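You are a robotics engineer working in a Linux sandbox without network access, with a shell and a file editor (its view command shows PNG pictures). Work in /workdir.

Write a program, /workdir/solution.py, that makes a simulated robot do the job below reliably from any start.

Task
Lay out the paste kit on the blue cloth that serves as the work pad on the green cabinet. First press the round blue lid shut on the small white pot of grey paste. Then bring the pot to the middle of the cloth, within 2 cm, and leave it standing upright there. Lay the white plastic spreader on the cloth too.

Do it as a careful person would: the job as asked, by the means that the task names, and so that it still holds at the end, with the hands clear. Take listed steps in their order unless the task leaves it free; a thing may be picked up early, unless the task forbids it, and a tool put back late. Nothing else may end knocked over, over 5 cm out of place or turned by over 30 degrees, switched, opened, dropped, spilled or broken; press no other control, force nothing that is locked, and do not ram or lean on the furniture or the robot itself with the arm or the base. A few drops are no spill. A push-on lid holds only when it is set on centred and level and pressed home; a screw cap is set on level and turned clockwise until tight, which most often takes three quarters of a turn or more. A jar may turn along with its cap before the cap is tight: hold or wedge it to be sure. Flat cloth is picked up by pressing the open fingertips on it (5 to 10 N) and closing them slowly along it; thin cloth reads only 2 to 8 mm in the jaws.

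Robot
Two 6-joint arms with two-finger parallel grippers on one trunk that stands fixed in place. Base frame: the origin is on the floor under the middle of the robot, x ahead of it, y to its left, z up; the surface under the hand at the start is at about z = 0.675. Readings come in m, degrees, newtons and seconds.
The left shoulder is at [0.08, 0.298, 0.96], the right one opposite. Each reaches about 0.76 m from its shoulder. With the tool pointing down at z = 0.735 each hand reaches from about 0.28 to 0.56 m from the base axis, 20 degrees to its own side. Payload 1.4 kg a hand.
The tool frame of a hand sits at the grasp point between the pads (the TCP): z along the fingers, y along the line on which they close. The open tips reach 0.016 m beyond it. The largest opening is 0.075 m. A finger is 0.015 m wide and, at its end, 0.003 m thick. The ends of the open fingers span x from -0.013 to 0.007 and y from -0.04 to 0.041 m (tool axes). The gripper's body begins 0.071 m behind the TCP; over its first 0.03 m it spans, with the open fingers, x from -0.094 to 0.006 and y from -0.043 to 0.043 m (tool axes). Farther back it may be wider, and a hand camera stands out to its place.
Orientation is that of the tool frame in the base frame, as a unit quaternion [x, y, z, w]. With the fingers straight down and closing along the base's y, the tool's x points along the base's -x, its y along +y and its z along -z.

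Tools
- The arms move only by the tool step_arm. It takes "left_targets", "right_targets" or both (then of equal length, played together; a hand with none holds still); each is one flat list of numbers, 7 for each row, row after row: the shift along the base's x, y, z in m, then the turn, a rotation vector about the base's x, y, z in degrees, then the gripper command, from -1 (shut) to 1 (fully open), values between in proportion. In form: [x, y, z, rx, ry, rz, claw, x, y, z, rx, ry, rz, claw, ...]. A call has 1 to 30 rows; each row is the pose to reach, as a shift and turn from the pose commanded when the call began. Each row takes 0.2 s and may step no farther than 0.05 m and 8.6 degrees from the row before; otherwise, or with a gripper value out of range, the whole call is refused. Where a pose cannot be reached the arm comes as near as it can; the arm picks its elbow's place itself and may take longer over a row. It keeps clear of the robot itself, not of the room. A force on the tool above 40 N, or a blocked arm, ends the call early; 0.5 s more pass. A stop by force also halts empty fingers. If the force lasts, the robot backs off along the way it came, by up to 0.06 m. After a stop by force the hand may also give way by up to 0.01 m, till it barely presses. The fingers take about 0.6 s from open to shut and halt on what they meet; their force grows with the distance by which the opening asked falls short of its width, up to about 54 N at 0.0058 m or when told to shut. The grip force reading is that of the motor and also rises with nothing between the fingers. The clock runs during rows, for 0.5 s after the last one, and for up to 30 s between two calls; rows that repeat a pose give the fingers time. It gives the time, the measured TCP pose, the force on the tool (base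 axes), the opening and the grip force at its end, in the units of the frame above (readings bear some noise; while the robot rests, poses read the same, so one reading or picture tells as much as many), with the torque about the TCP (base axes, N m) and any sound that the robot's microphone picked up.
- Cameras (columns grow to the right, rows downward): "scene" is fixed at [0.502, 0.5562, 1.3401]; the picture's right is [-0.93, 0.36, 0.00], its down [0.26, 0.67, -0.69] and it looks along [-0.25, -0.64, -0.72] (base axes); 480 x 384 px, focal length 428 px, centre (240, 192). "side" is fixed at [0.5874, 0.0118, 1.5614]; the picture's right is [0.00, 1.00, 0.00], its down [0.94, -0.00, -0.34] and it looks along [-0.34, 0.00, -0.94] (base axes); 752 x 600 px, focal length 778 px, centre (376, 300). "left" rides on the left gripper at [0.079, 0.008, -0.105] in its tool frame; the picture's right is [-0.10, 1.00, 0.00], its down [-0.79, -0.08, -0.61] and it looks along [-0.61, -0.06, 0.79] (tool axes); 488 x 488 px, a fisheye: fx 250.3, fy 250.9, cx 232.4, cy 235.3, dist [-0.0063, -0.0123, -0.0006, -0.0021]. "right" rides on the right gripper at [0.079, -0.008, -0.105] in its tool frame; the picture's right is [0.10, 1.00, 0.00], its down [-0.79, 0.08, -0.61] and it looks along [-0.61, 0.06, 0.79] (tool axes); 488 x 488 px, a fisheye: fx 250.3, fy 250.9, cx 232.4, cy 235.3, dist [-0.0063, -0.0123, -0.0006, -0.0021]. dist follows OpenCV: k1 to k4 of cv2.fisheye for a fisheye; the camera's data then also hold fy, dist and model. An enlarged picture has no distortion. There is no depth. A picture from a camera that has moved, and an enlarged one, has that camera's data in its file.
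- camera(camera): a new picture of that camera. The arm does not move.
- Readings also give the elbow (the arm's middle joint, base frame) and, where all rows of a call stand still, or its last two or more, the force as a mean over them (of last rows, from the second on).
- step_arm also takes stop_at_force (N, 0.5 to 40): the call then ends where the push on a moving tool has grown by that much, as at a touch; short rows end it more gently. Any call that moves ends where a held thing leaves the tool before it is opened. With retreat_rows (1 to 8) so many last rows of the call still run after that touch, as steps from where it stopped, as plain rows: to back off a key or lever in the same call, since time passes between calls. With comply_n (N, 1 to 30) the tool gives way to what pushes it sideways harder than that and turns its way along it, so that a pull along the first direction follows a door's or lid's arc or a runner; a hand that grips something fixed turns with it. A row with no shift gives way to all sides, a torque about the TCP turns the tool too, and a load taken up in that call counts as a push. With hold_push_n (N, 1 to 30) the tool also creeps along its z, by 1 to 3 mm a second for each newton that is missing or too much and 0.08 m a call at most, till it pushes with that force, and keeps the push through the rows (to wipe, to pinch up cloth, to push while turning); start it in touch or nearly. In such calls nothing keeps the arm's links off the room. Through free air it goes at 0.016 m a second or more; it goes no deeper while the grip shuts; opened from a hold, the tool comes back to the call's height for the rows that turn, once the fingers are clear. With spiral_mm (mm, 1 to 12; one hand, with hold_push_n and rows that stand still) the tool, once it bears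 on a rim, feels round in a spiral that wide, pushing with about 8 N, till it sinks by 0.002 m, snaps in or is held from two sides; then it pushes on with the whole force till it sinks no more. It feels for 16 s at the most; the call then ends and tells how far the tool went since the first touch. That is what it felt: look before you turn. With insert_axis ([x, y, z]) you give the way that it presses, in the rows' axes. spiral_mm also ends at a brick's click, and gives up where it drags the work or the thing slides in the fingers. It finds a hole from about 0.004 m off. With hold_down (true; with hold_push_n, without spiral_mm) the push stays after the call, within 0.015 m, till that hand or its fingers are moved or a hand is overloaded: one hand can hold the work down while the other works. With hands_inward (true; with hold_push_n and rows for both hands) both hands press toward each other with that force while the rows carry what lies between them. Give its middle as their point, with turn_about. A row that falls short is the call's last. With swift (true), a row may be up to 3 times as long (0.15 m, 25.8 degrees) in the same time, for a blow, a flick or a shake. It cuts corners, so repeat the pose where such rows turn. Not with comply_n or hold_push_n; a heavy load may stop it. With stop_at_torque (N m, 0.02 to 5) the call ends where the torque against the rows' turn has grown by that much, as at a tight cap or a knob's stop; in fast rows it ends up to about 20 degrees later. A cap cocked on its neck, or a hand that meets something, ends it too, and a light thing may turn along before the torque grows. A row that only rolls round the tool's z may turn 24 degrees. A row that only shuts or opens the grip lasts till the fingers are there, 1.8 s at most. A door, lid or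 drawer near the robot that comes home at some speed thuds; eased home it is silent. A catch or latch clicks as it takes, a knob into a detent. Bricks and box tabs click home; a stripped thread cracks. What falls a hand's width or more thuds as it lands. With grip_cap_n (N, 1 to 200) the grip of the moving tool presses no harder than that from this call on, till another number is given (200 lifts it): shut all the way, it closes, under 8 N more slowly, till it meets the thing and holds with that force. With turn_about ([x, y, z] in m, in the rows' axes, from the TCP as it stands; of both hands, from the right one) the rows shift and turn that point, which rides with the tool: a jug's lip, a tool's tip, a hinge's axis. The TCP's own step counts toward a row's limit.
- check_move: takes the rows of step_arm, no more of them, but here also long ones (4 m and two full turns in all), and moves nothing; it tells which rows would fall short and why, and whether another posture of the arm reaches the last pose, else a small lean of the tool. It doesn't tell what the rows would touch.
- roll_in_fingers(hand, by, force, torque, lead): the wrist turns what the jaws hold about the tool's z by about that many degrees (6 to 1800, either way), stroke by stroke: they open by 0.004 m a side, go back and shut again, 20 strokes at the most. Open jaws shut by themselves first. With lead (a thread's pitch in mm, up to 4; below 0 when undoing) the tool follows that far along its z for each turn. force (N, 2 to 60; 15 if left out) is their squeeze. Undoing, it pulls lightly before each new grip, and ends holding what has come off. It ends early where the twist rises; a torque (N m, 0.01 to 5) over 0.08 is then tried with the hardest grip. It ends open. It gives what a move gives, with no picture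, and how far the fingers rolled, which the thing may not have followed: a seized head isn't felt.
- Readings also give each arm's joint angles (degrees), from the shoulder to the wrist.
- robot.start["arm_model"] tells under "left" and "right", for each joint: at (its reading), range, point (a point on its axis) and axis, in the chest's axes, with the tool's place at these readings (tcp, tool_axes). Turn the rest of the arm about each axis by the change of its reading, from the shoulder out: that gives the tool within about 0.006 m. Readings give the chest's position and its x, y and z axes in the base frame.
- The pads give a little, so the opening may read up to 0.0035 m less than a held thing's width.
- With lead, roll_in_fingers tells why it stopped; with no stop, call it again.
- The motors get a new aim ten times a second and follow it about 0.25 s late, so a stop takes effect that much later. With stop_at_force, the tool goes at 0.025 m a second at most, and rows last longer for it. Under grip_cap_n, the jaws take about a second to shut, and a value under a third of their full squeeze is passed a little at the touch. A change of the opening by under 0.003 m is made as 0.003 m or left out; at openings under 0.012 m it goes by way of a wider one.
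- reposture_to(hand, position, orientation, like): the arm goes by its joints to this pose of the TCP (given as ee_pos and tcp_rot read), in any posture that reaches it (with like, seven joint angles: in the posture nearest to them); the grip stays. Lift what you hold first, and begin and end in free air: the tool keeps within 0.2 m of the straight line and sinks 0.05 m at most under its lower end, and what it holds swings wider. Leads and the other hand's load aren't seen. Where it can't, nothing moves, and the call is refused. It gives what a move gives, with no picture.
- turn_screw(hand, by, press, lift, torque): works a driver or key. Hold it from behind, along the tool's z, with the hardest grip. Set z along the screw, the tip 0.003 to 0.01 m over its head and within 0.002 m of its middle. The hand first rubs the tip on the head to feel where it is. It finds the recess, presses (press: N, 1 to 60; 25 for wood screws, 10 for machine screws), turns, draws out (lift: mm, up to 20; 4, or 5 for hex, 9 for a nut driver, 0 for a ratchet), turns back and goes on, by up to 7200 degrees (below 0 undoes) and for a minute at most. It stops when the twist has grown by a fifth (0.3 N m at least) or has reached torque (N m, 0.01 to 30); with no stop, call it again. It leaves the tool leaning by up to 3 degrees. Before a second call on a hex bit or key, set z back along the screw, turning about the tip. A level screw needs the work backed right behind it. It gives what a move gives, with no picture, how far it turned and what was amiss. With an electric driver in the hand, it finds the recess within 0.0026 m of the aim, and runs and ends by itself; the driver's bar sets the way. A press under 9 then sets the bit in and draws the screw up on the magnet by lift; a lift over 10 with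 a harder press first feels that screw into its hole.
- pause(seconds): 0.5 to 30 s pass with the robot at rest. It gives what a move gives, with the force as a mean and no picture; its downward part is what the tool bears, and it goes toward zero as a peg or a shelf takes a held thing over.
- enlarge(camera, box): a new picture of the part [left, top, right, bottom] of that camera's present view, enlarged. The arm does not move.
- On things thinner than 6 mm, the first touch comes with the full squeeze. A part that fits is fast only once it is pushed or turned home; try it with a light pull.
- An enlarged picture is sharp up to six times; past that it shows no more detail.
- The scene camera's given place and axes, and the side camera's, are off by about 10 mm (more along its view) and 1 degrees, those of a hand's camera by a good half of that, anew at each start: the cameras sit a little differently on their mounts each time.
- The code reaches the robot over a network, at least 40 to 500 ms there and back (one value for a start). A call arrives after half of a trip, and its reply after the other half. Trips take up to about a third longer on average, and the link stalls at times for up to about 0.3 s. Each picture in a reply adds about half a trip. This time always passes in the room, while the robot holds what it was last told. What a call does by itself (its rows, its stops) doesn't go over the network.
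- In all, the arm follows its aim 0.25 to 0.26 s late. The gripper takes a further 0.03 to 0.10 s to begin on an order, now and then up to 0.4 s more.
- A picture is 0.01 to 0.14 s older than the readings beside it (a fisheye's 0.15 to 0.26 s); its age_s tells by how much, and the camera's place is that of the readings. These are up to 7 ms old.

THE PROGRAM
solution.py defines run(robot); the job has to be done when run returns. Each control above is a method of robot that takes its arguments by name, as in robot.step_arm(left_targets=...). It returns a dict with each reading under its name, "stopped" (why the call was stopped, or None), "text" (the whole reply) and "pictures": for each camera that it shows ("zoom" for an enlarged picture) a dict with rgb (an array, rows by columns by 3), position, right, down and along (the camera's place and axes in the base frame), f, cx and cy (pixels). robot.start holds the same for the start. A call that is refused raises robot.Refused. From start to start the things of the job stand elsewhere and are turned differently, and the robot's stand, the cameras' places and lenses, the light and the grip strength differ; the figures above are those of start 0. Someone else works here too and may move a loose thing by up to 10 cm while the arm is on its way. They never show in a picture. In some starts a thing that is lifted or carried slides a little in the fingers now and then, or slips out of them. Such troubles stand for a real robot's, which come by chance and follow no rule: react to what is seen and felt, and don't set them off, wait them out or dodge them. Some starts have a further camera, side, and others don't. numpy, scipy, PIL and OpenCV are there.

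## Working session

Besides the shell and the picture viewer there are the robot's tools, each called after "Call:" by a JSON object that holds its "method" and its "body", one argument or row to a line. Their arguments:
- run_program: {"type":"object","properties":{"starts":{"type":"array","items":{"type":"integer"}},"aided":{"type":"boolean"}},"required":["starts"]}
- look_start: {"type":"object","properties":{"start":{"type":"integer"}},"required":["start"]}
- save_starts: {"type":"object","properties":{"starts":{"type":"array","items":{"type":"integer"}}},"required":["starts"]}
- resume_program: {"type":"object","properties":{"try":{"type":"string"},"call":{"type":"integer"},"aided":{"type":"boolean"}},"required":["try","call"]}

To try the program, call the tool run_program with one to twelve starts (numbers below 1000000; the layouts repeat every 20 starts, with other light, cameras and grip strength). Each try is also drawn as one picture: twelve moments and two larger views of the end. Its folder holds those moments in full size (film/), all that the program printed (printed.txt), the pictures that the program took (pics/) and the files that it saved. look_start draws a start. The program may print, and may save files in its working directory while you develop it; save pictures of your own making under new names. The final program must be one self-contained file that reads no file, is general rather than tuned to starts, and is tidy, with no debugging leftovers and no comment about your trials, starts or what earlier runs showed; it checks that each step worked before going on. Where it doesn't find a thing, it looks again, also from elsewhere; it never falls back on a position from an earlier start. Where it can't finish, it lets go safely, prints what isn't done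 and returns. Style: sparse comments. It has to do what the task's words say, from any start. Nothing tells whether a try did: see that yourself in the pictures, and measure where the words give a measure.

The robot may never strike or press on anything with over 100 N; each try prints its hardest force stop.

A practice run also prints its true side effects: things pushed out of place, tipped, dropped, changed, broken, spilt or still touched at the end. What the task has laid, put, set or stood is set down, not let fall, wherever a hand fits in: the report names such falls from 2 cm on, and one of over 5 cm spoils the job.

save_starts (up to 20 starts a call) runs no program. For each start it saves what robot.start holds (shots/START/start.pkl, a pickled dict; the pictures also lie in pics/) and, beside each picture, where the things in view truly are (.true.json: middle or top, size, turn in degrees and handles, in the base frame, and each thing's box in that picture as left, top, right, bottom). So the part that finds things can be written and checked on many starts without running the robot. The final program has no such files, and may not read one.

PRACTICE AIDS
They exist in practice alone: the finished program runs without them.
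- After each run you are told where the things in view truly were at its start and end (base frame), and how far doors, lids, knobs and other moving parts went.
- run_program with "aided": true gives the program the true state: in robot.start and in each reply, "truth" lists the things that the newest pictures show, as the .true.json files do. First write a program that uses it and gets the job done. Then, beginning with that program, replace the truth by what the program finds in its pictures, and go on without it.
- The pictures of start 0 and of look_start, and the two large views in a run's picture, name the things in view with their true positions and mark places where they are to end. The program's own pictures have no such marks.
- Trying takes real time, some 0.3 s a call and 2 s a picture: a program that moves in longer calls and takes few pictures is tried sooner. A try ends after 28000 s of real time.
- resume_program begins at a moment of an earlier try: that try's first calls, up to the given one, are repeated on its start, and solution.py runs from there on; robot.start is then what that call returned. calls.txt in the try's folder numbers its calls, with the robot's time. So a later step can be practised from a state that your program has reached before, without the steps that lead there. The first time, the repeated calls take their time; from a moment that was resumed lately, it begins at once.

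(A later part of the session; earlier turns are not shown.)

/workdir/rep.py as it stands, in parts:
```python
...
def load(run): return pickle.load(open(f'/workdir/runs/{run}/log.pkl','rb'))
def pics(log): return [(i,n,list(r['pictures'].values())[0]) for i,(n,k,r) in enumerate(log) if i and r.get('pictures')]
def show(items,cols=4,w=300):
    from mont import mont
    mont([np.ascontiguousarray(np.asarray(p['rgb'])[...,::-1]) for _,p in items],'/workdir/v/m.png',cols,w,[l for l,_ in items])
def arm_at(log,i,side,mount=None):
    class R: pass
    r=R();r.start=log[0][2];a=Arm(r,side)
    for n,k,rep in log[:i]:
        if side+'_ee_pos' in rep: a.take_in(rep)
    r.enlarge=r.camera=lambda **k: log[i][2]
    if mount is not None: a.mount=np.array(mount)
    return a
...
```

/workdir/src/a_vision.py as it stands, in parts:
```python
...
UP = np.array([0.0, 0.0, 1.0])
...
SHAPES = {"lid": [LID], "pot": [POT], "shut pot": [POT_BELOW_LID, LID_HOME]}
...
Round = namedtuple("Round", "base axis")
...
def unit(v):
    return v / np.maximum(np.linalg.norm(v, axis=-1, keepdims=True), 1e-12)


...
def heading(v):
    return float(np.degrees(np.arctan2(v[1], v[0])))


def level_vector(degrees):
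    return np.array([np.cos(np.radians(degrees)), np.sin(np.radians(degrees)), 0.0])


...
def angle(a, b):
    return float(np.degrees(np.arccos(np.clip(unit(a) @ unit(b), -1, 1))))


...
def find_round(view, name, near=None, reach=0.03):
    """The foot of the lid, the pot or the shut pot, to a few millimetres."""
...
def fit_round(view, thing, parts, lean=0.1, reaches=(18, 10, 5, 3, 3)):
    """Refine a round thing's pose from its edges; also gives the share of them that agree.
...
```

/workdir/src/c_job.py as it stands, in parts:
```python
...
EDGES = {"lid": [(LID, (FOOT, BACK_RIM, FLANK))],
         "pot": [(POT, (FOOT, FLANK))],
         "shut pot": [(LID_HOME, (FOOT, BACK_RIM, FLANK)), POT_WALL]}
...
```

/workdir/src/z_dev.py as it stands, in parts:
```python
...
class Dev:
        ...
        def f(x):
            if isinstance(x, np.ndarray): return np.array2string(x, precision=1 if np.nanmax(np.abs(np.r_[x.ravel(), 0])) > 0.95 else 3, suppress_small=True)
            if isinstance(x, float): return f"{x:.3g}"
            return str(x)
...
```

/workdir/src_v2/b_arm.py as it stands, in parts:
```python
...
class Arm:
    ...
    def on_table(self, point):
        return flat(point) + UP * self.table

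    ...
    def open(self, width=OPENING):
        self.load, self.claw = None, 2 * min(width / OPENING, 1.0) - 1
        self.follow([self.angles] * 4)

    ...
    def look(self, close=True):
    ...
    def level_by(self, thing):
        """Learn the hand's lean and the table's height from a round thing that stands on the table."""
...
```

Call:
{"method": "run_program", "body": {
  "starts": [0,1,2,4,6,7,11,13],
  "aided": true
}}

```text
start 0: the program ran to its end; ended at 147 s after 83 calls; force stops 0; side effects: none; picture: runs/014_start0/film.png
truly, at the start (base frame, m): thermal paste pot middle [0.523, 0.227, 0.685], turned 37.0 degrees; microfibre cloth middle [0.451, -0.061, 0.678], its own corners [[0.286, 0.108, 0.678], [0.283, -0.215, 0.679], [0.606, -0.223, 0.678], [0.608, 0.1, 0.68]], 100% lying open; plastic paste spreader middle [0.35, 0.161, 0.678], turned 68.0 degrees; paste pot lid middle [0.44, 0.17, 0.68], turned -90.0 degrees; laptop processor middle [0.676, -0.092, 0.761], turned -90.0 degrees; top second small parts cabinet drawer middle [0.715, -0.092, 0.923], slid to 0.0 (shut 0.0, open 0.125); top left small parts cabinet drawer middle [0.715, 0.005, 0.923], slid to 0.0 (shut 0.0, open 0.125); second second small parts cabinet drawer middle [0.715, -0.092, 0.85], slid to 0.0 (shut 0.0, open 0.125); wireless card middle [0.681, 0.005, 0.761], turned -90.0 degrees; second left small parts cabinet drawer middle [0.715, 0.005, 0.85], slid to 0.0 (shut 0.0, open 0.125); top third small parts cabinet drawer middle [0.715, -0.189, 0.923], slid to 0.0 (shut 0.0, open 0.125); second third small parts cabinet drawer middle [0.715, -0.189, 0.85], slid to 0.0 (shut 0.0, open 0.125); third second small parts cabinet drawer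 middle [0.715, -0.092, 0.777], slid to 0.0 (shut 0.0, open 0.125); third left small parts cabinet drawer middle [0.715, 0.005, 0.777], slid to 0.0 (shut 0.0, open 0.125); copper heat sink middle [0.635, 0.241, 0.68], turned -90.0 degrees; laptop processor middle [0.716, -0.092, 0.761], turned -90.0 degrees
truly, at the end (base frame, m): thermal paste pot middle [0.447, -0.061, 0.69], turned 7.0 degrees; microfibre cloth middle [0.45, -0.061, 0.678], its own corners [[0.286, 0.108, 0.678], [0.283, -0.215, 0.679], [0.606, -0.223, 0.678], [0.606, 0.099, 0.68]], 100% lying open; plastic paste spreader middle [0.493, 0.008, 0.683], turned 144.0 degrees; paste pot lid middle [0.447, -0.061, 0.698], turned -114.0 degrees; top right small parts cabinet drawer middle [0.715, -0.286, 0.923], slid to 0.0 (shut 0.0, open 0.125); second right small parts cabinet drawer middle [0.715, -0.286, 0.85], slid to 0.0 (shut 0.0, open 0.125); copper heat sink middle [0.635, 0.241, 0.68], turned -90.0 degrees; top third small parts cabinet drawer middle [0.715, -0.189, 0.923], slid to 0.0 (shut 0.0, open 0.125); second third small parts cabinet drawer middle [0.715, -0.189, 0.85], slid to 0.0 (shut 0.0, open 0.125); third right small parts cabinet drawer middle [0.715, -0.286, 0.777], slid to 0.0 (shut 0.0, open 0.125); third third small parts cabinet drawer middle [0.715, -0.189, 0.777], slid to 0.0 (shut 0.0, open 0.125)
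truly, parts that move: top second small parts cabinet drawer slides from 0 (shut) to 125 (open) mm: 0 at the start, 0 to 0 on the way, 0 at the end; top left small parts cabinet drawer slides from 0 (shut) to 125 (open) mm: 0 at the start, 0 to 0 on the way, 0 at the end; second second small parts cabinet drawer slides from 0 (shut) to 125 (open) mm: 0 at the start, 0 to 0 on the way, 0 at the end; second left small parts cabinet drawer slides from 0 (shut) to 125 (open) mm: 0 at the start, 0 to 0 on the way, 0 at the end; top third small parts cabinet drawer slides from 0 (shut) to 125 (open) mm: 0 at the start, 0 to 0 on the way, 0 at the end; second third small parts cabinet drawer slides from 0 (shut) to 125 (open) mm: 0 at the start, 0 to 0 on the way, 0 at the end; third second small parts cabinet drawer slides from 0 (shut) to 125 (open) mm: 0 at the start, 0 to 0 on the way, 0 at the end; third left small parts cabinet drawer slides from 0 (shut) to 125 (open) mm: 0 at the start, 0 to 0 on the way, 0 at the end
Trouble: the shut pot slipped out of the fingers
Done.

start 1: the program ran to its end; ended at 180 s after 163 calls; force stops 0; side effects: none; picture: runs/014_start1/film.png
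truly, at the start (base frame, m): thermal paste pot middle [0.553, 0.172, 0.685], turned 99.0 degrees; microfibre cloth middle [0.501, -0.111, 0.678], its own corners [[0.336, 0.058, 0.678], [0.333, -0.265, 0.679], [0.656, -0.273, 0.678], [0.658, 0.05, 0.68]], 100% lying open; plastic paste spreader middle [0.362, 0.146, 0.678], turned -38.0 degrees; paste pot lid middle [0.49, 0.12, 0.68], turned -90.0 degrees; top second small parts cabinet drawer middle [0.765, -0.142, 0.923], slid to 0.0 (shut 0.0, open 0.125)
truly, at the end (base frame, m): thermal paste pot middle [0.521, 0.224, 0.685], turned 94.0 degrees; microfibre cloth middle [0.501, -0.111, 0.678], its own corners [[0.336, 0.058, 0.678], [0.333, -0.265, 0.679], [0.656, -0.273, 0.678], [0.658, 0.05, 0.68]], 100% lying open; plastic paste spreader middle [0.362, 0.146, 0.678], turned -38.0 degrees; paste pot lid middle [0.526, 0.22, 0.697], turned -78.0 degrees; top right small parts cabinet drawer middle [0.765, -0.336, 0.923], slid to 0.0 (shut 0.0, open 0.125); second right small parts cabinet drawer middle [0.765, -0.336, 0.85], slid to 0.0 (shut 0.0, open 0.125); top third small parts cabinet drawer middle [0.765, -0.239, 0.923], slid to 0.0 (shut 0.0, open 0.125)
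truly, parts that move: top second small parts cabinet drawer slides from 0 (shut) to 125 (open) mm: 0 at the start, 0 to 0 on the way, 0 at the end; top right small parts cabinet drawer slides from 0 (shut) to 125 (open) mm: 0 at the start, 0 to 0 on the way, 0 at the end; second right small parts cabinet drawer slides from 0 (shut) to 125 (open) mm: 0 at the start, 0 to 0 on the way, 0 at the end; charge button slides from 0 (shut) to 2 (open) mm: -0 at the start, -0 to -0 on the way, -0 at the end; third left small parts cabinet drawer slides from 0 (shut) to 125 (open) mm: 0 at the start, 0 to 0 on the way, 0 at the end; bottom left small parts cabinet drawer slides from 0 (shut) to 125 (open) mm: 0 at the start, 0 to 0 on the way, 0 at the end; second left small parts cabinet drawer slides from 0 (shut) to 125 (open) mm: 0 at the start, 0 to 0 on the way, 0 at the end; top left small parts cabinet drawer slides from 0 (shut) to 125 (open) mm: 0 at the start, 0 to 0 on the way, 0 at the end
Trouble: the lid slipped out of the fingers
Trouble: the hand did not get to the lid
Trouble: the hand did not get to the lid
Trouble: the hand did not get to the lid
Trouble: the hand did not get to the lid
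Not done: press the lid shut; stand the pot on the middle of the cloth; lay the spreader on the cloth; check the pot's place

start 2: the program ran to its end; ended at 168 s after 98 calls; force stops 0; side effects: none; picture: runs/014_start2/film.png
truly, at the start (base frame, m): thermal paste pot middle [0.478, 0.239, 0.685], turned -167.0 degrees; microfibre cloth middle [0.451, -0.061, 0.678], its own corners [[0.286, 0.108, 0.678], [0.283, -0.215, 0.679], [0.606, -0.223, 0.678], [0.608, 0.1, 0.68]], 100% lying open; plastic paste spreader middle [0.312, 0.257, 0.678], turned -127.0 degrees; paste pot lid middle [0.44, 0.17, 0.68], turned -90.0 degrees; laptop processor middle [0.676, -0.092, 0.761], turned -90.0 degrees; wireless card middle [0.681, 0.005, 0.761], turned -90.0 degrees; second second small parts cabinet drawer middle [0.715, -0.092, 0.85], slid to 0.0 (shut 0.0, open 0.125); top second small parts cabinet drawer middle [0.715, -0.092, 0.923], slid to 0.0 (shut 0.0, open 0.125); second left small parts cabinet drawer middle [0.715, 0.005, 0.85], slid to 0.0 (shut 0.0, open 0.125); top left small parts cabinet drawer middle [0.715, 0.005, 0.923], slid to 0.0 (shut 0.0, open 0.125); third second small parts cabinet drawer middle [0.715, -0.092, 0.777], slid to 0.0 (shut 0.0, open 0.125); coin cell middle [0.696, -0.175, 0.761], turned -90.0 degrees; third left small parts cabinet drawer middle [0.715, 0.005, 0.777], slid to 0.0 (shut 0.0, open 0.125); laptop processor middle [0.716, -0.092, 0.761], turned -90.0 degrees; second third small parts cabinet drawer middle [0.715, -0.189, 0.85], slid to 0.0 (shut 0.0, open 0.125); wireless card middle [0.717, 0.005, 0.761], turned -90.0 degrees
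truly, at the end (base frame, m): thermal paste pot middle [0.453, -0.063, 0.69], turned 160.0 degrees; microfibre cloth middle [0.451, -0.061, 0.678], its own corners [[0.286, 0.109, 0.678], [0.283, -0.215, 0.679], [0.606, -0.223, 0.678], [0.607, 0.1, 0.68]], 100% lying open; plastic paste spreader middle [0.496, 0.008, 0.683], turned 144.0 degrees; paste pot lid middle [0.453, -0.063, 0.698], turned -140.0 degrees; top right small parts cabinet drawer middle [0.715, -0.286, 0.923], slid to 0.0 (shut 0.0, open 0.125); second right small parts cabinet drawer middle [0.715, -0.286, 0.85], slid to 0.0 (shut 0.0, open 0.125); copper heat sink middle [0.635, 0.241, 0.68], turned -90.0 degrees; top third small parts cabinet drawer middle [0.715, -0.189, 0.923], slid to 0.0 (shut 0.0, open 0.125); second third small parts cabinet drawer middle [0.715, -0.189, 0.85], slid to 0.0 (shut 0.0, open 0.125); third right small parts cabinet drawer middle [0.715, -0.286, 0.777], slid to 0.0 (shut 0.0, open 0.125); third third small parts cabinet drawer middle [0.715, -0.189, 0.777], slid to 0.0 (shut 0.0, open 0.125)
truly, parts that move: second second small parts cabinet drawer slides from 0 (shut) to 125 (open) mm: 0 at the start, 0 to 0 on the way, 0 at the end; top second small parts cabinet drawer slides from 0 (shut) to 125 (open) mm: 0 at the start, 0 to 0 on the way, 0 at the end; second left small parts cabinet drawer slides from 0 (shut) to 125 (open) mm: 0 at the start, 0 to 0 on the way, 0 at the end; top left small parts cabinet drawer slides from 0 (shut) to 125 (open) mm: 0 at the start, 0 to 0 on the way, 0 at the end; third second small parts cabinet drawer slides from 0 (shut) to 125 (open) mm: 0 at the start, 0 to 0 on the way, 0 at the end; third left small parts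 cabinet drawer slides from 0 (shut) to 125 (open) mm: 0 at the start, 0 to 0 on the way, 0 at the end; second third small parts cabinet drawer slides from 0 (shut) to 125 (open) mm: 0 at the start, 0 to 0 on the way, 0 at the end; top right small parts cabinet drawer slides from 0 (shut) to 125 (open) mm: 0 at the start, 0 to 0 on the way, 0 at the end
Trouble: the lid slipped out of the fingers
Done.

start 4: the program ran to its end; ended at 142 s after 168 calls; force stops 0; side effects: none; picture: runs/014_start4/film.png
truly, at the start (base frame, m): thermal paste pot middle [0.611, 0.115, 0.685], turned 58.0 degrees; microfibre cloth middle [0.551, -0.161, 0.678], its own corners [[0.386, 0.008, 0.678], [0.383, -0.315, 0.679], [0.706, -0.323, 0.678], [0.708, 0.0, 0.68]], 100% lying open; plastic paste spreader middle [0.402, 0.115, 0.678], turned -101.0 degrees; paste pot lid middle [0.54, 0.07, 0.68], turned -90.0 degrees; copper heat sink middle [0.735, 0.141, 0.68], turned -90.0 degrees
truly, at the end (base frame, m): thermal paste pot middle [0.614, 0.107, 0.685], turned 35.0 degrees; microfibre cloth middle [0.551, -0.161, 0.678], its own corners [[0.386, 0.008, 0.678], [0.383, -0.315, 0.679], [0.706, -0.323, 0.678], [0.708, 0.0, 0.68]], 100% lying open; plastic paste spreader middle [0.402, 0.115, 0.678], turned -101.0 degrees; paste pot lid middle [0.607, 0.136, 0.691], turned -94.0 degrees
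truly, parts that move: charge button slides from 0 (shut) to 2 (open) mm: -0 at the start, -0 to -0 on the way, -0 at the end; third left small parts cabinet drawer slides from 0 (shut) to 125 (open) mm: 0 at the start, 0 to 0 on the way, 0 at the end; bottom left small parts cabinet drawer slides from 0 (shut) to 125 (open) mm: 0 at the start, 0 to 0 on the way, 0 at the end; second left small parts cabinet drawer slides from 0 (shut) to 125 (open) mm: 0 at the start, 0 to 0 on the way, 0 at the end; top left small parts cabinet drawer slides from 0 (shut) to 125 (open) mm: 0 at the start, 0 to 0 on the way, 0 at the end; bottom second small parts cabinet drawer slides from 0 (shut) to 125 (open) mm: 0 at the start, 0 to 0 on the way, 0 at the end
Trouble: the lid slipped out of the fingers
Trouble: the hand did not get to the lid
Trouble: the hand did not get to the lid
Trouble: the hand did not get to the lid
Trouble: the hand did not get to the lid
Not done: press the lid shut; stand the pot on the middle of the cloth; lay the spreader on the cloth; check the pot's place

start 6: the program ran to its end; ended at 243 s after 123 calls; force stops 0; side effects: none; picture: runs/014_start6/film.png
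truly, at the start (base frame, m): thermal paste pot middle [0.62, 0.179, 0.685], turned -65.0 degrees; microfibre cloth middle [0.551, -0.111, 0.678], its own corners [[0.386, 0.058, 0.678], [0.383, -0.265, 0.679], [0.706, -0.273, 0.678], [0.708, 0.05, 0.68]], 100% lying open; plastic paste spreader middle [0.418, 0.17, 0.678], turned -101.0 degrees; paste pot lid middle [0.54, 0.12, 0.68], turned -90.0 degrees
truly, at the end (base frame, m): thermal paste pot middle [0.554, -0.111, 0.69], turned -95.0 degrees; microfibre cloth middle [0.55, -0.111, 0.678], its own corners [[0.386, 0.058, 0.678], [0.383, -0.265, 0.679], [0.706, -0.273, 0.678], [0.707, 0.05, 0.68]], 100% lying open; plastic paste spreader middle [0.529, 0.004, 0.683], turned -30.0 degrees; paste pot lid middle [0.554, -0.111, 0.698], turned -111.0 degrees
truly, parts that move: charge button slides from 0 (shut) to 2 (open) mm: -0 at the start, -0 to -0 on the way, -0 at the end; bottom left small parts cabinet drawer slides from 0 (shut) to 125 (open) mm: 0 at the start, 0 to 0 on the way, 0 at the end; third left small parts cabinet drawer slides from 0 (shut) to 125 (open) mm: 0 at the start, 0 to 0 on the way, 0 at the end; second left small parts cabinet drawer slides from 0 (shut) to 125 (open) mm: 0 at the start, 0 to 0 on the way, 0 at the end; top left small parts cabinet drawer slides from 0 (shut) to 125 (open) mm: 0 at the start, 0 to 0 on the way, 0 at the end; bottom second small parts cabinet drawer slides from 0 (shut) to 125 (open) mm: 0 at the start, 0 to 0 on the way, 0 at the end; third second small parts cabinet drawer slides from 0 (shut) to 125 (open) mm: 0 at the start, 0 to 0 on the way, 0 at the end; second second small parts cabinet drawer slides from 0 (shut) to 125 (open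) mm: 0 at the start, 0 to 0 on the way, 0 at the end
Trouble: the shut pot slipped out of the fingers
Done.

start 7: the program ran to its end; ended at 136 s after 87 calls; force stops 0; side effects: none; picture: runs/014_start7/film.png
truly, at the start (base frame, m): thermal paste pot middle [0.519, 0.174, 0.685], turned -110.0 degrees; microfibre cloth middle [0.451, -0.111, 0.678], its own corners [[0.286, 0.058, 0.678], [0.283, -0.265, 0.679], [0.606, -0.273, 0.678], [0.608, 0.05, 0.68]], 100% lying open; plastic paste spreader middle [0.314, 0.151, 0.678], turned -152.0 degrees; paste pot lid middle [0.44, 0.12, 0.68], turned -90.0 degrees; top second small parts cabinet drawer middle [0.715, -0.142, 0.923], slid to 0.0 (shut 0.0, open 0.125); top left small parts cabinet drawer middle [0.715, -0.045, 0.923], slid to 0.0 (shut 0.0, open 0.125); laptop processor middle [0.676, -0.142, 0.761], turned -90.0 degrees; second second small parts cabinet drawer middle [0.715, -0.142, 0.85], slid to 0.0 (shut 0.0, open 0.125); top third small parts cabinet drawer middle [0.715, -0.239, 0.923], slid to 0.0 (shut 0.0, open 0.125); second left small parts cabinet drawer middle [0.715, -0.045, 0.85], slid to 0.0 (shut 0.0, open 0.125); second third small parts cabinet drawer middle [0.715, -0.239, 0.85], slid to 0.0 (shut 0.0, open 0.125); third second small parts cabinet drawer middle [0.715, -0.142, 0.777], slid to 0.0 (shut 0.0, open 0.125)
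truly, at the end (base frame, m): thermal paste pot middle [0.452, -0.106, 0.69], turned -137.0 degrees; microfibre cloth middle [0.45, -0.111, 0.678], its own corners [[0.286, 0.058, 0.678], [0.283, -0.265, 0.679], [0.606, -0.273, 0.678], [0.607, 0.05, 0.68]], 100% lying open; plastic paste spreader middle [0.511, -0.033, 0.683], turned 141.0 degrees; paste pot lid middle [0.452, -0.106, 0.698], turned -107.0 degrees; top right small parts cabinet drawer middle [0.715, -0.336, 0.923], slid to 0.0 (shut 0.0, open 0.125); top third small parts cabinet drawer middle [0.715, -0.239, 0.923], slid to 0.0 (shut 0.0, open 0.125); second right small parts cabinet drawer middle [0.715, -0.336, 0.85], slid to 0.0 (shut 0.0, open 0.125); second third small parts cabinet drawer middle [0.715, -0.239, 0.85], slid to 0.0 (shut 0.0, open 0.125); third right small parts cabinet drawer middle [0.715, -0.336, 0.777], slid to 0.0 (shut 0.0, open 0.125); copper heat sink middle [0.635, 0.191, 0.68], turned -90.0 degrees; third third small parts cabinet drawer middle [0.715, -0.239, 0.777], slid to 0.0 (shut 0.0, open 0.125); top second small parts cabinet drawer middle [0.715, -0.142, 0.923], slid to 0.0 (shut 0.0, open 0.125); second second small parts cabinet drawer middle [0.715, -0.142, 0.85], slid to 0.0 (shut 0.0, open 0.125)
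truly, parts that move: top second small parts cabinet drawer slides from 0 (shut) to 125 (open) mm: 0 at the start, 0 to 0 on the way, 0 at the end; top left small parts cabinet drawer slides from 0 (shut) to 125 (open) mm: 0 at the start, 0 to 0 on the way, 0 at the end; second second small parts cabinet drawer slides from 0 (shut) to 125 (open) mm: 0 at the start, 0 to 0 on the way, 0 at the end; top third small parts cabinet drawer slides from 0 (shut) to 125 (open) mm: 0 at the start, 0 to 0 on the way, 0 at the end; second left small parts cabinet drawer slides from 0 (shut) to 125 (open) mm: 0 at the start, 0 to 0 on the way, 0 at the end; second third small parts cabinet drawer slides from 0 (shut) to 125 (open) mm: 0 at the start, 0 to 0 on the way, 0 at the end; third second small parts cabinet drawer slides from 0 (shut) to 125 (open) mm: 0 at the start, 0 to 0 on the way, 0 at the end; top right small parts cabinet drawer slides from 0 (shut) to 125 (open) mm: 0 at the start, 0 to 0 on the way, 0 at the end
Trouble: the shut pot slipped out of the fingers
Done.

start 11: the program ran to its end; ended at 224 s after 185 calls; force stops 0; side effects: none; picture: runs/014_start11/film.png
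truly, at the start (base frame, m): thermal paste pot middle [0.568, 0.16, 0.685], turned 49.0 degrees; microfibre cloth middle [0.501, -0.111, 0.678], its own corners [[0.336, 0.058, 0.678], [0.333, -0.265, 0.679], [0.656, -0.273, 0.678], [0.658, 0.05, 0.68]], 100% lying open; plastic paste spreader middle [0.395, 0.166, 0.678], turned -110.0 degrees; paste pot lid middle [0.49, 0.12, 0.68], turned -90.0 degrees; laptop processor middle [0.726, -0.142, 0.761], turned -90.0 degrees; top second small parts cabinet drawer middle [0.765, -0.142, 0.923], slid to 0.0 (shut 0.0, open 0.125); second second small parts cabinet drawer middle [0.765, -0.142, 0.85], slid to 0.0 (shut 0.0, open 0.125); top left small parts cabinet drawer middle [0.765, -0.045, 0.923], slid to 0.0 (shut 0.0, open 0.125); wireless card middle [0.73, -0.045, 0.761], turned -90.0 degrees; second left small parts cabinet drawer middle [0.765, -0.045, 0.85], slid to 0.0 (shut 0.0, open 0.125); top third small parts cabinet drawer middle [0.765, -0.239, 0.923], slid to 0.0 (shut 0.0, open 0.125); second third small parts cabinet drawer middle [0.765, -0.239, 0.85], slid to 0.0 (shut 0.0, open 0.125); third second small parts cabinet drawer middle [0.765, -0.142, 0.777], slid to 0.0 (shut 0.0, open 0.125); laptop processor middle [0.766, -0.142, 0.761], turned -90.0 degrees; third left small parts cabinet drawer middle [0.765, -0.045, 0.777], slid to 0.0 (shut 0.0, open 0.125); third third small parts cabinet drawer middle [0.765, -0.239, 0.777], slid to 0.0 (shut 0.0, open 0.125)
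truly, at the end (base frame, m): thermal paste pot middle [0.567, 0.157, 0.685], turned 51.0 degrees; microfibre cloth middle [0.501, -0.111, 0.678], its own corners [[0.336, 0.058, 0.678], [0.333, -0.265, 0.679], [0.656, -0.273, 0.678], [0.658, 0.05, 0.68]], 100% lying open; plastic paste spreader middle [0.395, 0.166, 0.678], turned -110.0 degrees; paste pot lid middle [0.539, 0.169, 0.691], turned -74.0 degrees; top right small parts cabinet drawer middle [0.765, -0.336, 0.923], slid to 0.0 (shut 0.0, open 0.125)
truly, parts that move: top second small parts cabinet drawer slides from 0 (shut) to 125 (open) mm: 0 at the start, 0 to 0 on the way, 0 at the end; second second small parts cabinet drawer slides from 0 (shut) to 125 (open) mm: 0 at the start, 0 to 0 on the way, 0 at the end; top left small parts cabinet drawer slides from 0 (shut) to 125 (open) mm: 0 at the start, 0 to 0 on the way, 0 at the end; second left small parts cabinet drawer slides from 0 (shut) to 125 (open) mm: 0 at the start, 0 to 0 on the way, 0 at the end; top third small parts cabinet drawer slides from 0 (shut) to 125 (open) mm: 0 at the start, 0 to 0 on the way, 0 at the end; second third small parts cabinet drawer slides from 0 (shut) to 125 (open) mm: 0 at the start, 0 to 0 on the way, 0 at the end; third second small parts cabinet drawer slides from 0 (shut) to 125 (open) mm: 0 at the start, 0 to 0 on the way, 0 at the end; third left small parts cabinet drawer slides from 0 (shut) to 125 (open) mm: 0 at the start, 0 to 0 on the way, 0 at the end
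Trouble: the lid slipped out of the fingers
Trouble: the hand did not get to the lid
Trouble: the hand did not get to the lid
Trouble: the hand did not get to the lid
Trouble: the hand did not get to the lid
Not done: press the lid shut; stand the pot on the middle of the cloth; lay the spreader on the cloth; check the pot's place

start 13: the program ran to its end; ended at 184 s after 161 calls; force stops 0; side effects: none; picture: runs/014_start13/film.png
truly, at the start (base frame, m): thermal paste pot middle [0.624, 0.207, 0.685], turned 126.0 degrees; microfibre cloth middle [0.551, -0.111, 0.678], its own corners [[0.386, 0.058, 0.678], [0.383, -0.265, 0.679], [0.706, -0.273, 0.678], [0.708, 0.05, 0.68]], 100% lying open; plastic paste spreader middle [0.469, 0.191, 0.678], turned -80.0 degrees; paste pot lid middle [0.54, 0.12, 0.68], turned -90.0 degrees; laptop processor middle [0.776, -0.142, 0.761], turned -90.0 degrees; top second small parts cabinet drawer middle [0.815, -0.142, 0.923], slid to 0.0 (shut 0.0, open 0.125)
truly, at the end (base frame, m): thermal paste pot middle [0.624, 0.207, 0.685], turned 126.0 degrees; microfibre cloth middle [0.551, -0.111, 0.678], its own corners [[0.386, 0.058, 0.678], [0.383, -0.265, 0.679], [0.706, -0.273, 0.678], [0.708, 0.05, 0.68]], 100% lying open; plastic paste spreader middle [0.469, 0.191, 0.678], turned -80.0 degrees; paste pot lid middle [0.603, 0.202, 0.693], turned -89.0 degrees
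truly, parts that move: top second small parts cabinet drawer slides from 0 (shut) to 125 (open) mm: 0 at the start, 0 to 0 on the way, 0 at the end; charge button slides from 0 (shut) to 2 (open) mm: -0 at the start, -0 to -0 on the way, -0 at the end; third left small parts cabinet drawer slides from 0 (shut) to 125 (open) mm: 0 at the start, 0 to 0 on the way, 0 at the end; bottom left small parts cabinet drawer slides from 0 (shut) to 125 (open) mm: 0 at the start, 0 to 0 on the way, 0 at the end; second left small parts cabinet drawer slides from 0 (shut) to 125 (open) mm: 0 at the start, 0 to 0 on the way, 0 at the end
Trouble: the lid slipped out of the fingers
Trouble: the hand did not get to the lid
Trouble: the hand did not get to the lid
Trouble: the hand did not get to the lid
Trouble: the hand did not get to the lid
Not done: press the lid shut; stand the pot on the middle of the cloth; lay the spreader on the cloth; check the pot's place
```

```bash
cd /workdir && for s in 1 4 11 13; do echo == $s; grep -A14 "INJECT" runs/014_start$s/notes.txt | cut -c1-170; done; python3 - <<'EOF'
from rep import *
items=[]
for s in (1,4,11,13):
    log=load(f'014_start{s}')
    L=open(f'runs/014_start{s}/notes.txt').read().splitlines()
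    i0=[int(l[1:].split()[0]) for l in L if 'INJECT' in l][0]
    P=[(i,n,p) for i,n,p in pics(log) if i>i0 and n=='enlarge'][:2]
    items+=[(f'{s}:{i}',p) for i,n,p in P]
    for i,n,p in P: print(s,i,[(t['name'],t['centre'],t.get('tilt')) for t in log[i][2]['truth'] if 'pot' in t['name']])
show(items,4,380)
EOF
```

```text
== 1
[14 22.3] INJECT lid hover_over_pot 5 14
[15 29.3] TROUBLE the lid slipped out of the fingers
[20 37.9] survey 1 lid [ -26.1 -328.8    4. ] 1 true [ -25. -331.  -14.]
[21 37.9] survey 2 lid [ -22.2 -325.4    4. ] 0.226 true [ -25. -331.  -14.]
[23 42.9]   tips [ 0.4  4.2 -0.6] 0.464
[23 42.9]   measure lid [-1.1 -1.8 -1.3] [ 5.3 -4.5] [0.054 0.261] from near [  7.1  -1.9 -13.8]
[24 42.9] search lid [0.542 0.214 0.677] [0.526 0.22  0.692]
[26 45.3]   tips [ 0.2  4.1 -0.2] 0.694
[26 45.3]   measure lid [ 13.1  -6.5 -10.2] [ 0.488 -0.605] [0.054 0.065] from near [ 2.9  0.5 -4.9]
[27 45.3] search lid [0.542 0.214 0.677] [0.526 0.22  0.692]
[29 47.6]   tips [ 0.4  4.2 -0.6] 0.464
[29 47.6]   measure lid [ 12.5  -6.8 -10.1] [ 0.8 -1.1] [0.065 0.076] from near [ 3.5  0.8 -5. ]
[30 47.6] search lid [0.54  0.213 0.677] [0.526 0.22  0.692]
[32 49.9]   tips [ 0.4  4.2 -0.5] 0.639
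[32 49.9]   measure lid [12.7 -7.5 -9.3] [ 1.  -0.9] [0.043 0.043] from near [ 1.3  0.5 -5.7]
== 4
[16 21.8] INJECT lid hook_lid_on 0 15
[17 25.6] TROUBLE the lid slipped out of the fingers
[22 34.8] survey 1 lid [ -55.4 -299.7    4. ] 1 true [ -56. -297.   -8.]
[25 39.6]   tips [ 4.1 -2.7 -1.7] 0.0809
[25 39.6]   measure lid [ 5.  -0.5 -5.7] [1.3 0.7] [0.196 0.207] from near [-1.  -2.5 -6. ]
[26 39.6] search lid [0.622 0.133 0.674] [0.607 0.136 0.686]
[28 41.0]   tips not seen
[28 41.0]   measure lid [ 7.  2. -6.] [0.5 1.8] [0.217 0.217] from near [ 7.5 -5.  -5.7]
[29 41.0] search lid [0.617 0.139 0.674] [0.607 0.136 0.686]
[31 42.4]   tips [ 4.2 -2.9 -1.8] 0.372
[31 42.4]   measure lid [12.6  1.  -9.8] [0.5 1. ] [0.25  0.272] from near [-2.6  2.  -1.9]
[33 43.6] search lid [0.619 0.135 0.674] [0.607 0.136 0.686]
[35 44.8]   tips not seen
[35 44.8]   measure lid [ 2.6  0.2 -2.3] [0.6 2.1] [0.239 0.239] from near [ 8.9 -1.7 -9.4]
[36 44.8] search lid [0.622 0.133 0.674] [0.607 0.136 0.686]
== 11
[17 23.4] INJECT lid hook_lid_on 0 15
[18 27.5] TROUBLE the lid slipped out of the fingers
[23 36.0] survey 1 lid [ -39.3 -285.3    4. ] 1 true [ -38. -280.   -8.]
[26 40.7]   tips [ 1.7 -5.9  5.5] 0.815
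[26 40.7]   measure lid [ 1.  -9.1  9.8] [-9.   5.1] [0.565 0.402] from near [ -4.   12.1 -11.9]
[26 40.7] pick lid 25 None [  5.2 -13.2 -36.7] true [  7.1  -4.9 -49. ]
[27 43.4]   settle 1 [2.8 1.1 1.6] [-0.202 -0.423  0.235] lead [-0.001  0.009 -0.125 -0.071 -0.102  0.019]
[28 44.5]   settle 2 [-0.6  1.6 -0.6] [0.164 0.367 0.173] lead [ 0.121  0.045 -0.05   0.05  -0.064  0.007]
[29 45.5]   settle 3 [-0.339 -0.254 -0.069] [0.053 0.129 0.031] lead [ 0.191  0.002  0.041 -0.197 -0.097  0.004]
[30 45.5]   measure lid [ 2.3 -9.7 10.6] [-7.9  5.5] [0.272 0.326] from near [-1.3  0.6 -0.8]
[32 47.6] search lid [0.542 0.16  0.684] [0.539 0.169 0.686]
[34 49.0]   tips [ 1.6 -5.8  5.5] 0.444
[34 49.0]   measure lid [ 1.5 -7.2 11.4] [-7.9  5.3] [0.522 0.533] from near [  1.5  -1.8 -13.5]
[34 49.0] pick lid 25 None [  0.7   0.8 -34.7] true [  2.1   7.1 -48.6]
[35 51.5]   settle 1 [-0.5 -1.1  0.7] [-0.105  0.04  -0.104] lead [ 0.155 -0.056 -0.183 -0.04  -0.111  0.051]
== 13
[12 21.5] INJECT lid hover_over_pot 8 17
[13 27.5] TROUBLE the lid slipped out of the fingers
[18 36.6] survey 1 lid [ -50.6 -320.3    4. ] 1 true [ -52. -313.  -10.]
[19 36.6] survey 2 lid [ -44.6 -302.3    4. ] 0.255 true [ -52. -313.  -10.]
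[21 42.0]   tips [ 7.5 -2.8 -4. ] 0.38
[21 42.0]   measure lid [ 2.  -1.1 -2.9] [-4.3  0.7] [0.337 0.326] from near [-11.4   0.8 -10.1]
[22 42.0] search lid [0.602 0.202 0.675] [0.603 0.202 0.688]
[24 44.4]   tips [ 7.5 -2.8 -4.2] 0.38
[24 44.4]   measure lid [ 2.3  1.  -2.6] [-4.2  0.3] [0.391 0.391] from near [ -3.3  -1.  -10.3]
[25 44.4] search lid [0.602 0.202 0.675] [0.603 0.202 0.688]
[27 46.8]   tips [ 7.5 -2.8 -3.8] 0.184
[27 46.8]   measure lid [ 1.9 -0.8 -2.7] [-4.5  0.3] [0.402 0.402] from near [ -2.9   0.8 -10.3]
[28 46.8] search lid [0.602 0.202 0.675] [0.603 0.202 0.688]
[30 49.2]   tips [ 7.5 -2.8 -3.9] 1.17e-13
[30 49.2]   measure lid [ 2.3  1.  -2.5] [-4.2 -0.1] [0.348 0.326] from near [ -3.3  -1.  -10.5]
1 23 [('thermal paste pot', [0.521, 0.224, 0.685], 0), ('paste pot lid', [0.526, 0.22, 0.697], 17)]
1 26 [('thermal paste pot', [0.521, 0.224, 0.685], 0), ('paste pot lid', [0.526, 0.22, 0.697], 17)]
4 25 [('thermal paste pot', [0.614, 0.107, 0.685], 0), ('paste pot lid', [0.607, 0.136, 0.691], 30)]
4 28 [('thermal paste pot', [0.614, 0.107, 0.685], 0), ('paste pot lid', [0.607, 0.136, 0.691], 30)]
11 26 [('thermal paste pot', [0.567, 0.157, 0.685], 0), ('paste pot lid', [0.539, 0.169, 0.691], 30)]
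11 30 [('thermal paste pot', [0.567, 0.157, 0.685], 0), ('paste pot lid', [0.539, 0.169, 0.691], 30)]
13 21 [('thermal paste pot', [0.624, 0.207, 0.685], 0), ('paste pot lid', [0.603, 0.202, 0.693], 34)]
13 24 [('thermal paste pot', [0.624, 0.207, 0.685], 0), ('paste pot lid', [0.603, 0.202, 0.693], 34)]
```

View /workdir/v/m.png

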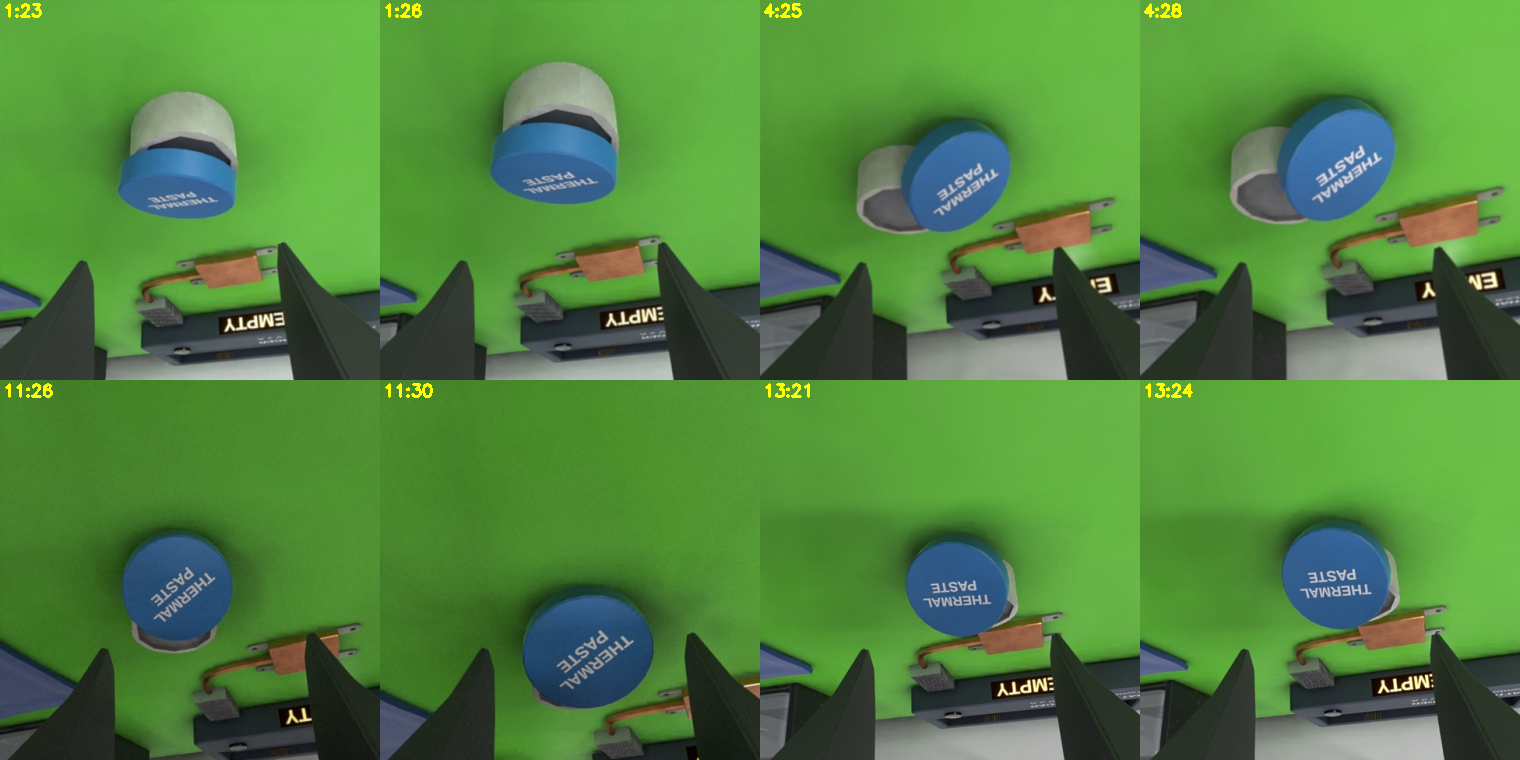

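```bash
cd /workdir && cat > t12.py <<'EOF'
from rep import *
import time
def askew(view, name, spot):
    top = SHAPES[name][-1].top
    ray = spot + UP * top - view.pos
    out=[]
    for lift in (0.009, 0.018):
        for axis in [UP] + [unit(UP + 0.5 * level_vector(d)) for d in range(0, 360, 60)]:
            out.append(fit_round(view, Round(view.pos + ray * (1 + lift / ray[2]) - axis * top, axis), EDGES[name], 0.3, (35, 20, 10, 5, 3, 3)))
    return out
for s in (1,4,11,13):
    log=load(f'014_start{s}')
    L=open(f'runs/014_start{s}/notes.txt').read().splitlines()
    i0=[int(l[1:].split()[0]) for l in L if 'INJECT' in l][0]
    # redo the levelling from the first look
    a0=None
    for i,n,p in pics(log):
        if n!='enlarge': continue
        tr=[t for t in log[i][2]['truth'] if t['name']=='paste pot lid']
        if not tr: continue
        t=tr[0]
        a=arm_at(log,i,'left')
        if a0: a.lean,a.table,a.mount,a.mounts=a0.lean,a0.table,a0.mount,a0.mounts
        v=a.look()
        if a0 is None:
            g=find_round(v,'lid',a.on_table(np.array(t['centre'])),0.07);th,sh=fit_round(v,Round(g,UP),EDGES['lid'],0.1);b=a.level_by(th);a0=a;off=b.base+UP*0.005-t['centre'];continue
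        if i<i0 or i>i0+18: continue
        g=find_round(v,'lid',a.on_table(np.array(t['centre'])+[.01,0,0]),0.07)
        if g is None: print(s,i,'none');continue
        t0=time.time();F=askew(v,'lid',g)
        th,sh=max(F,key=lambda f:f[1])
        print(s,i,'true tilt',t['tilt'],'fit %.0f dir %.0f share %.2f'%(angle(th.axis,UP),heading(th.axis),sh),(th.base+th.axis*.005-t['centre']-off)*1000,np.array([f[1] for f in F]).round(1),'%.1fs'%(time.time()-t0))
EOF
python3 t12.py
```

```text
1 23 true tilt 17 fit 17 dir -36 share 1.00 [ 0.563  2.305 -0.224] [1. 1. 1. 0. 1. 1. 1. 1. 1. 1. 0. 1. 1. 1.] 0.6s
1 26 true tilt 17 fit 17 dir -36 share 1.00 [ 0.236  1.822 -0.005] [1. 1. 1. 0. 1. 1. 1. 1. 1. 1. 0. 1. 1. 1.] 0.6s
1 29 true tilt 17 fit 17 dir -36 share 1.00 [-0.011  1.644 -0.022] [1. 1. 1. 0. 1. 1. 1. 1. 1. 1. 0. 1. 1. 1.] 0.6s
1 32 true tilt 17 fit 17 dir -36 share 1.00 [0.263 1.385 0.449] [1. 1. 1. 0. 1. 1. 1. 1. 1. 1. 0. 1. 1. 1.] 0.6s
4 16 none
4 25 true tilt 30 fit 30 dir 102 share 0.95 [0.773 1.148 0.636] [0.9 0.9 0.9 0.9 0.  0.8 0.  0.9 0.9 0.9 0.9 0.  0.8 0.9] 0.6s
4 28 true tilt 30 fit 30 dir 102 share 0.92 [1.307 3.661 0.953] [0.9 0.9 0.9 0.9 0.  0.6 0.  0.9 0.9 0.9 0.9 0.  0.9 0. ] 0.6s
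4 31 true tilt 30 fit 31 dir 102 share 0.93 [2.003 3.713 1.669] [0.9 0.9 0.9 0.9 0.  0.9 0.9 0.9 0.9 0.9 0.9 0.9 0.2 0.6] 0.6s
11 17 true tilt 16 fit 16 dir 163 share 0.88 [-0.278  3.009  7.223] [0.3 0.3 0.9 0.3 0.9 0.3 0.4 0.  0.1 0.2 0.4 0.9 0.3 0.5] 0.7s
11 26 true tilt 30 fit 19 dir 151 share 0.73 [1.147 2.802 0.66 ] [0.7 0.7 0.7 0.7 0.7 0.7 0.7 0.7 0.7 0.7 0.7 0.7 0.7 0.7] 0.8s
11 30 true tilt 30 fit 31 dir 156 share 0.84 [1.725 2.392 0.481] [0.6 0.1 0.7 0.8 0.8 0.8 0.4 0.5 0.2 0.6 0.6 0.  0.8 0.5] 0.8s
11 34 true tilt 30 fit 20 dir 145 share 0.70 [1.566 4.997 2.432] [0.7 0.7 0.7 0.7 0.5 0.6 0.7 0.7 0.7 0.7 0.7 0.7 0.4 0.7] 0.8s
13 21 true tilt 34 fit 35 dir -167 share 0.87 [ 0.121  0.143 -0.406] [0.3 0.4 0.4 0.1 0.9 0.9 0.2 0.9 0.2 0.4 0.4 0.9 0.9 0.2] 0.8s
13 24 true tilt 34 fit 35 dir -167 share 0.87 [ 0.184  2.241 -0.066] [0.9 0.4 0.2 0.6 0.9 0.9 0.2 0.9 0.4 0.4 0.3 0.9 0.9 0.4] 0.7s
13 27 true tilt 34 fit 35 dir -167 share 0.89 [-0.122  0.326 -0.236] [0.7 0.1 0.4 0.5 0.9 0.9 0.5 0.9 0.1 0.4 0.6 0.9 0.9 0.5] 0.8s
13 30 true tilt 34 fit 35 dir -167 share 0.88 [ 0.381  2.043 -0.215] [0.9 0.4 0.8 0.2 0.6 0.9 0.2 0.3 0.3 0.4 0.6 0.9 0.9 0.2] 0.7s
```

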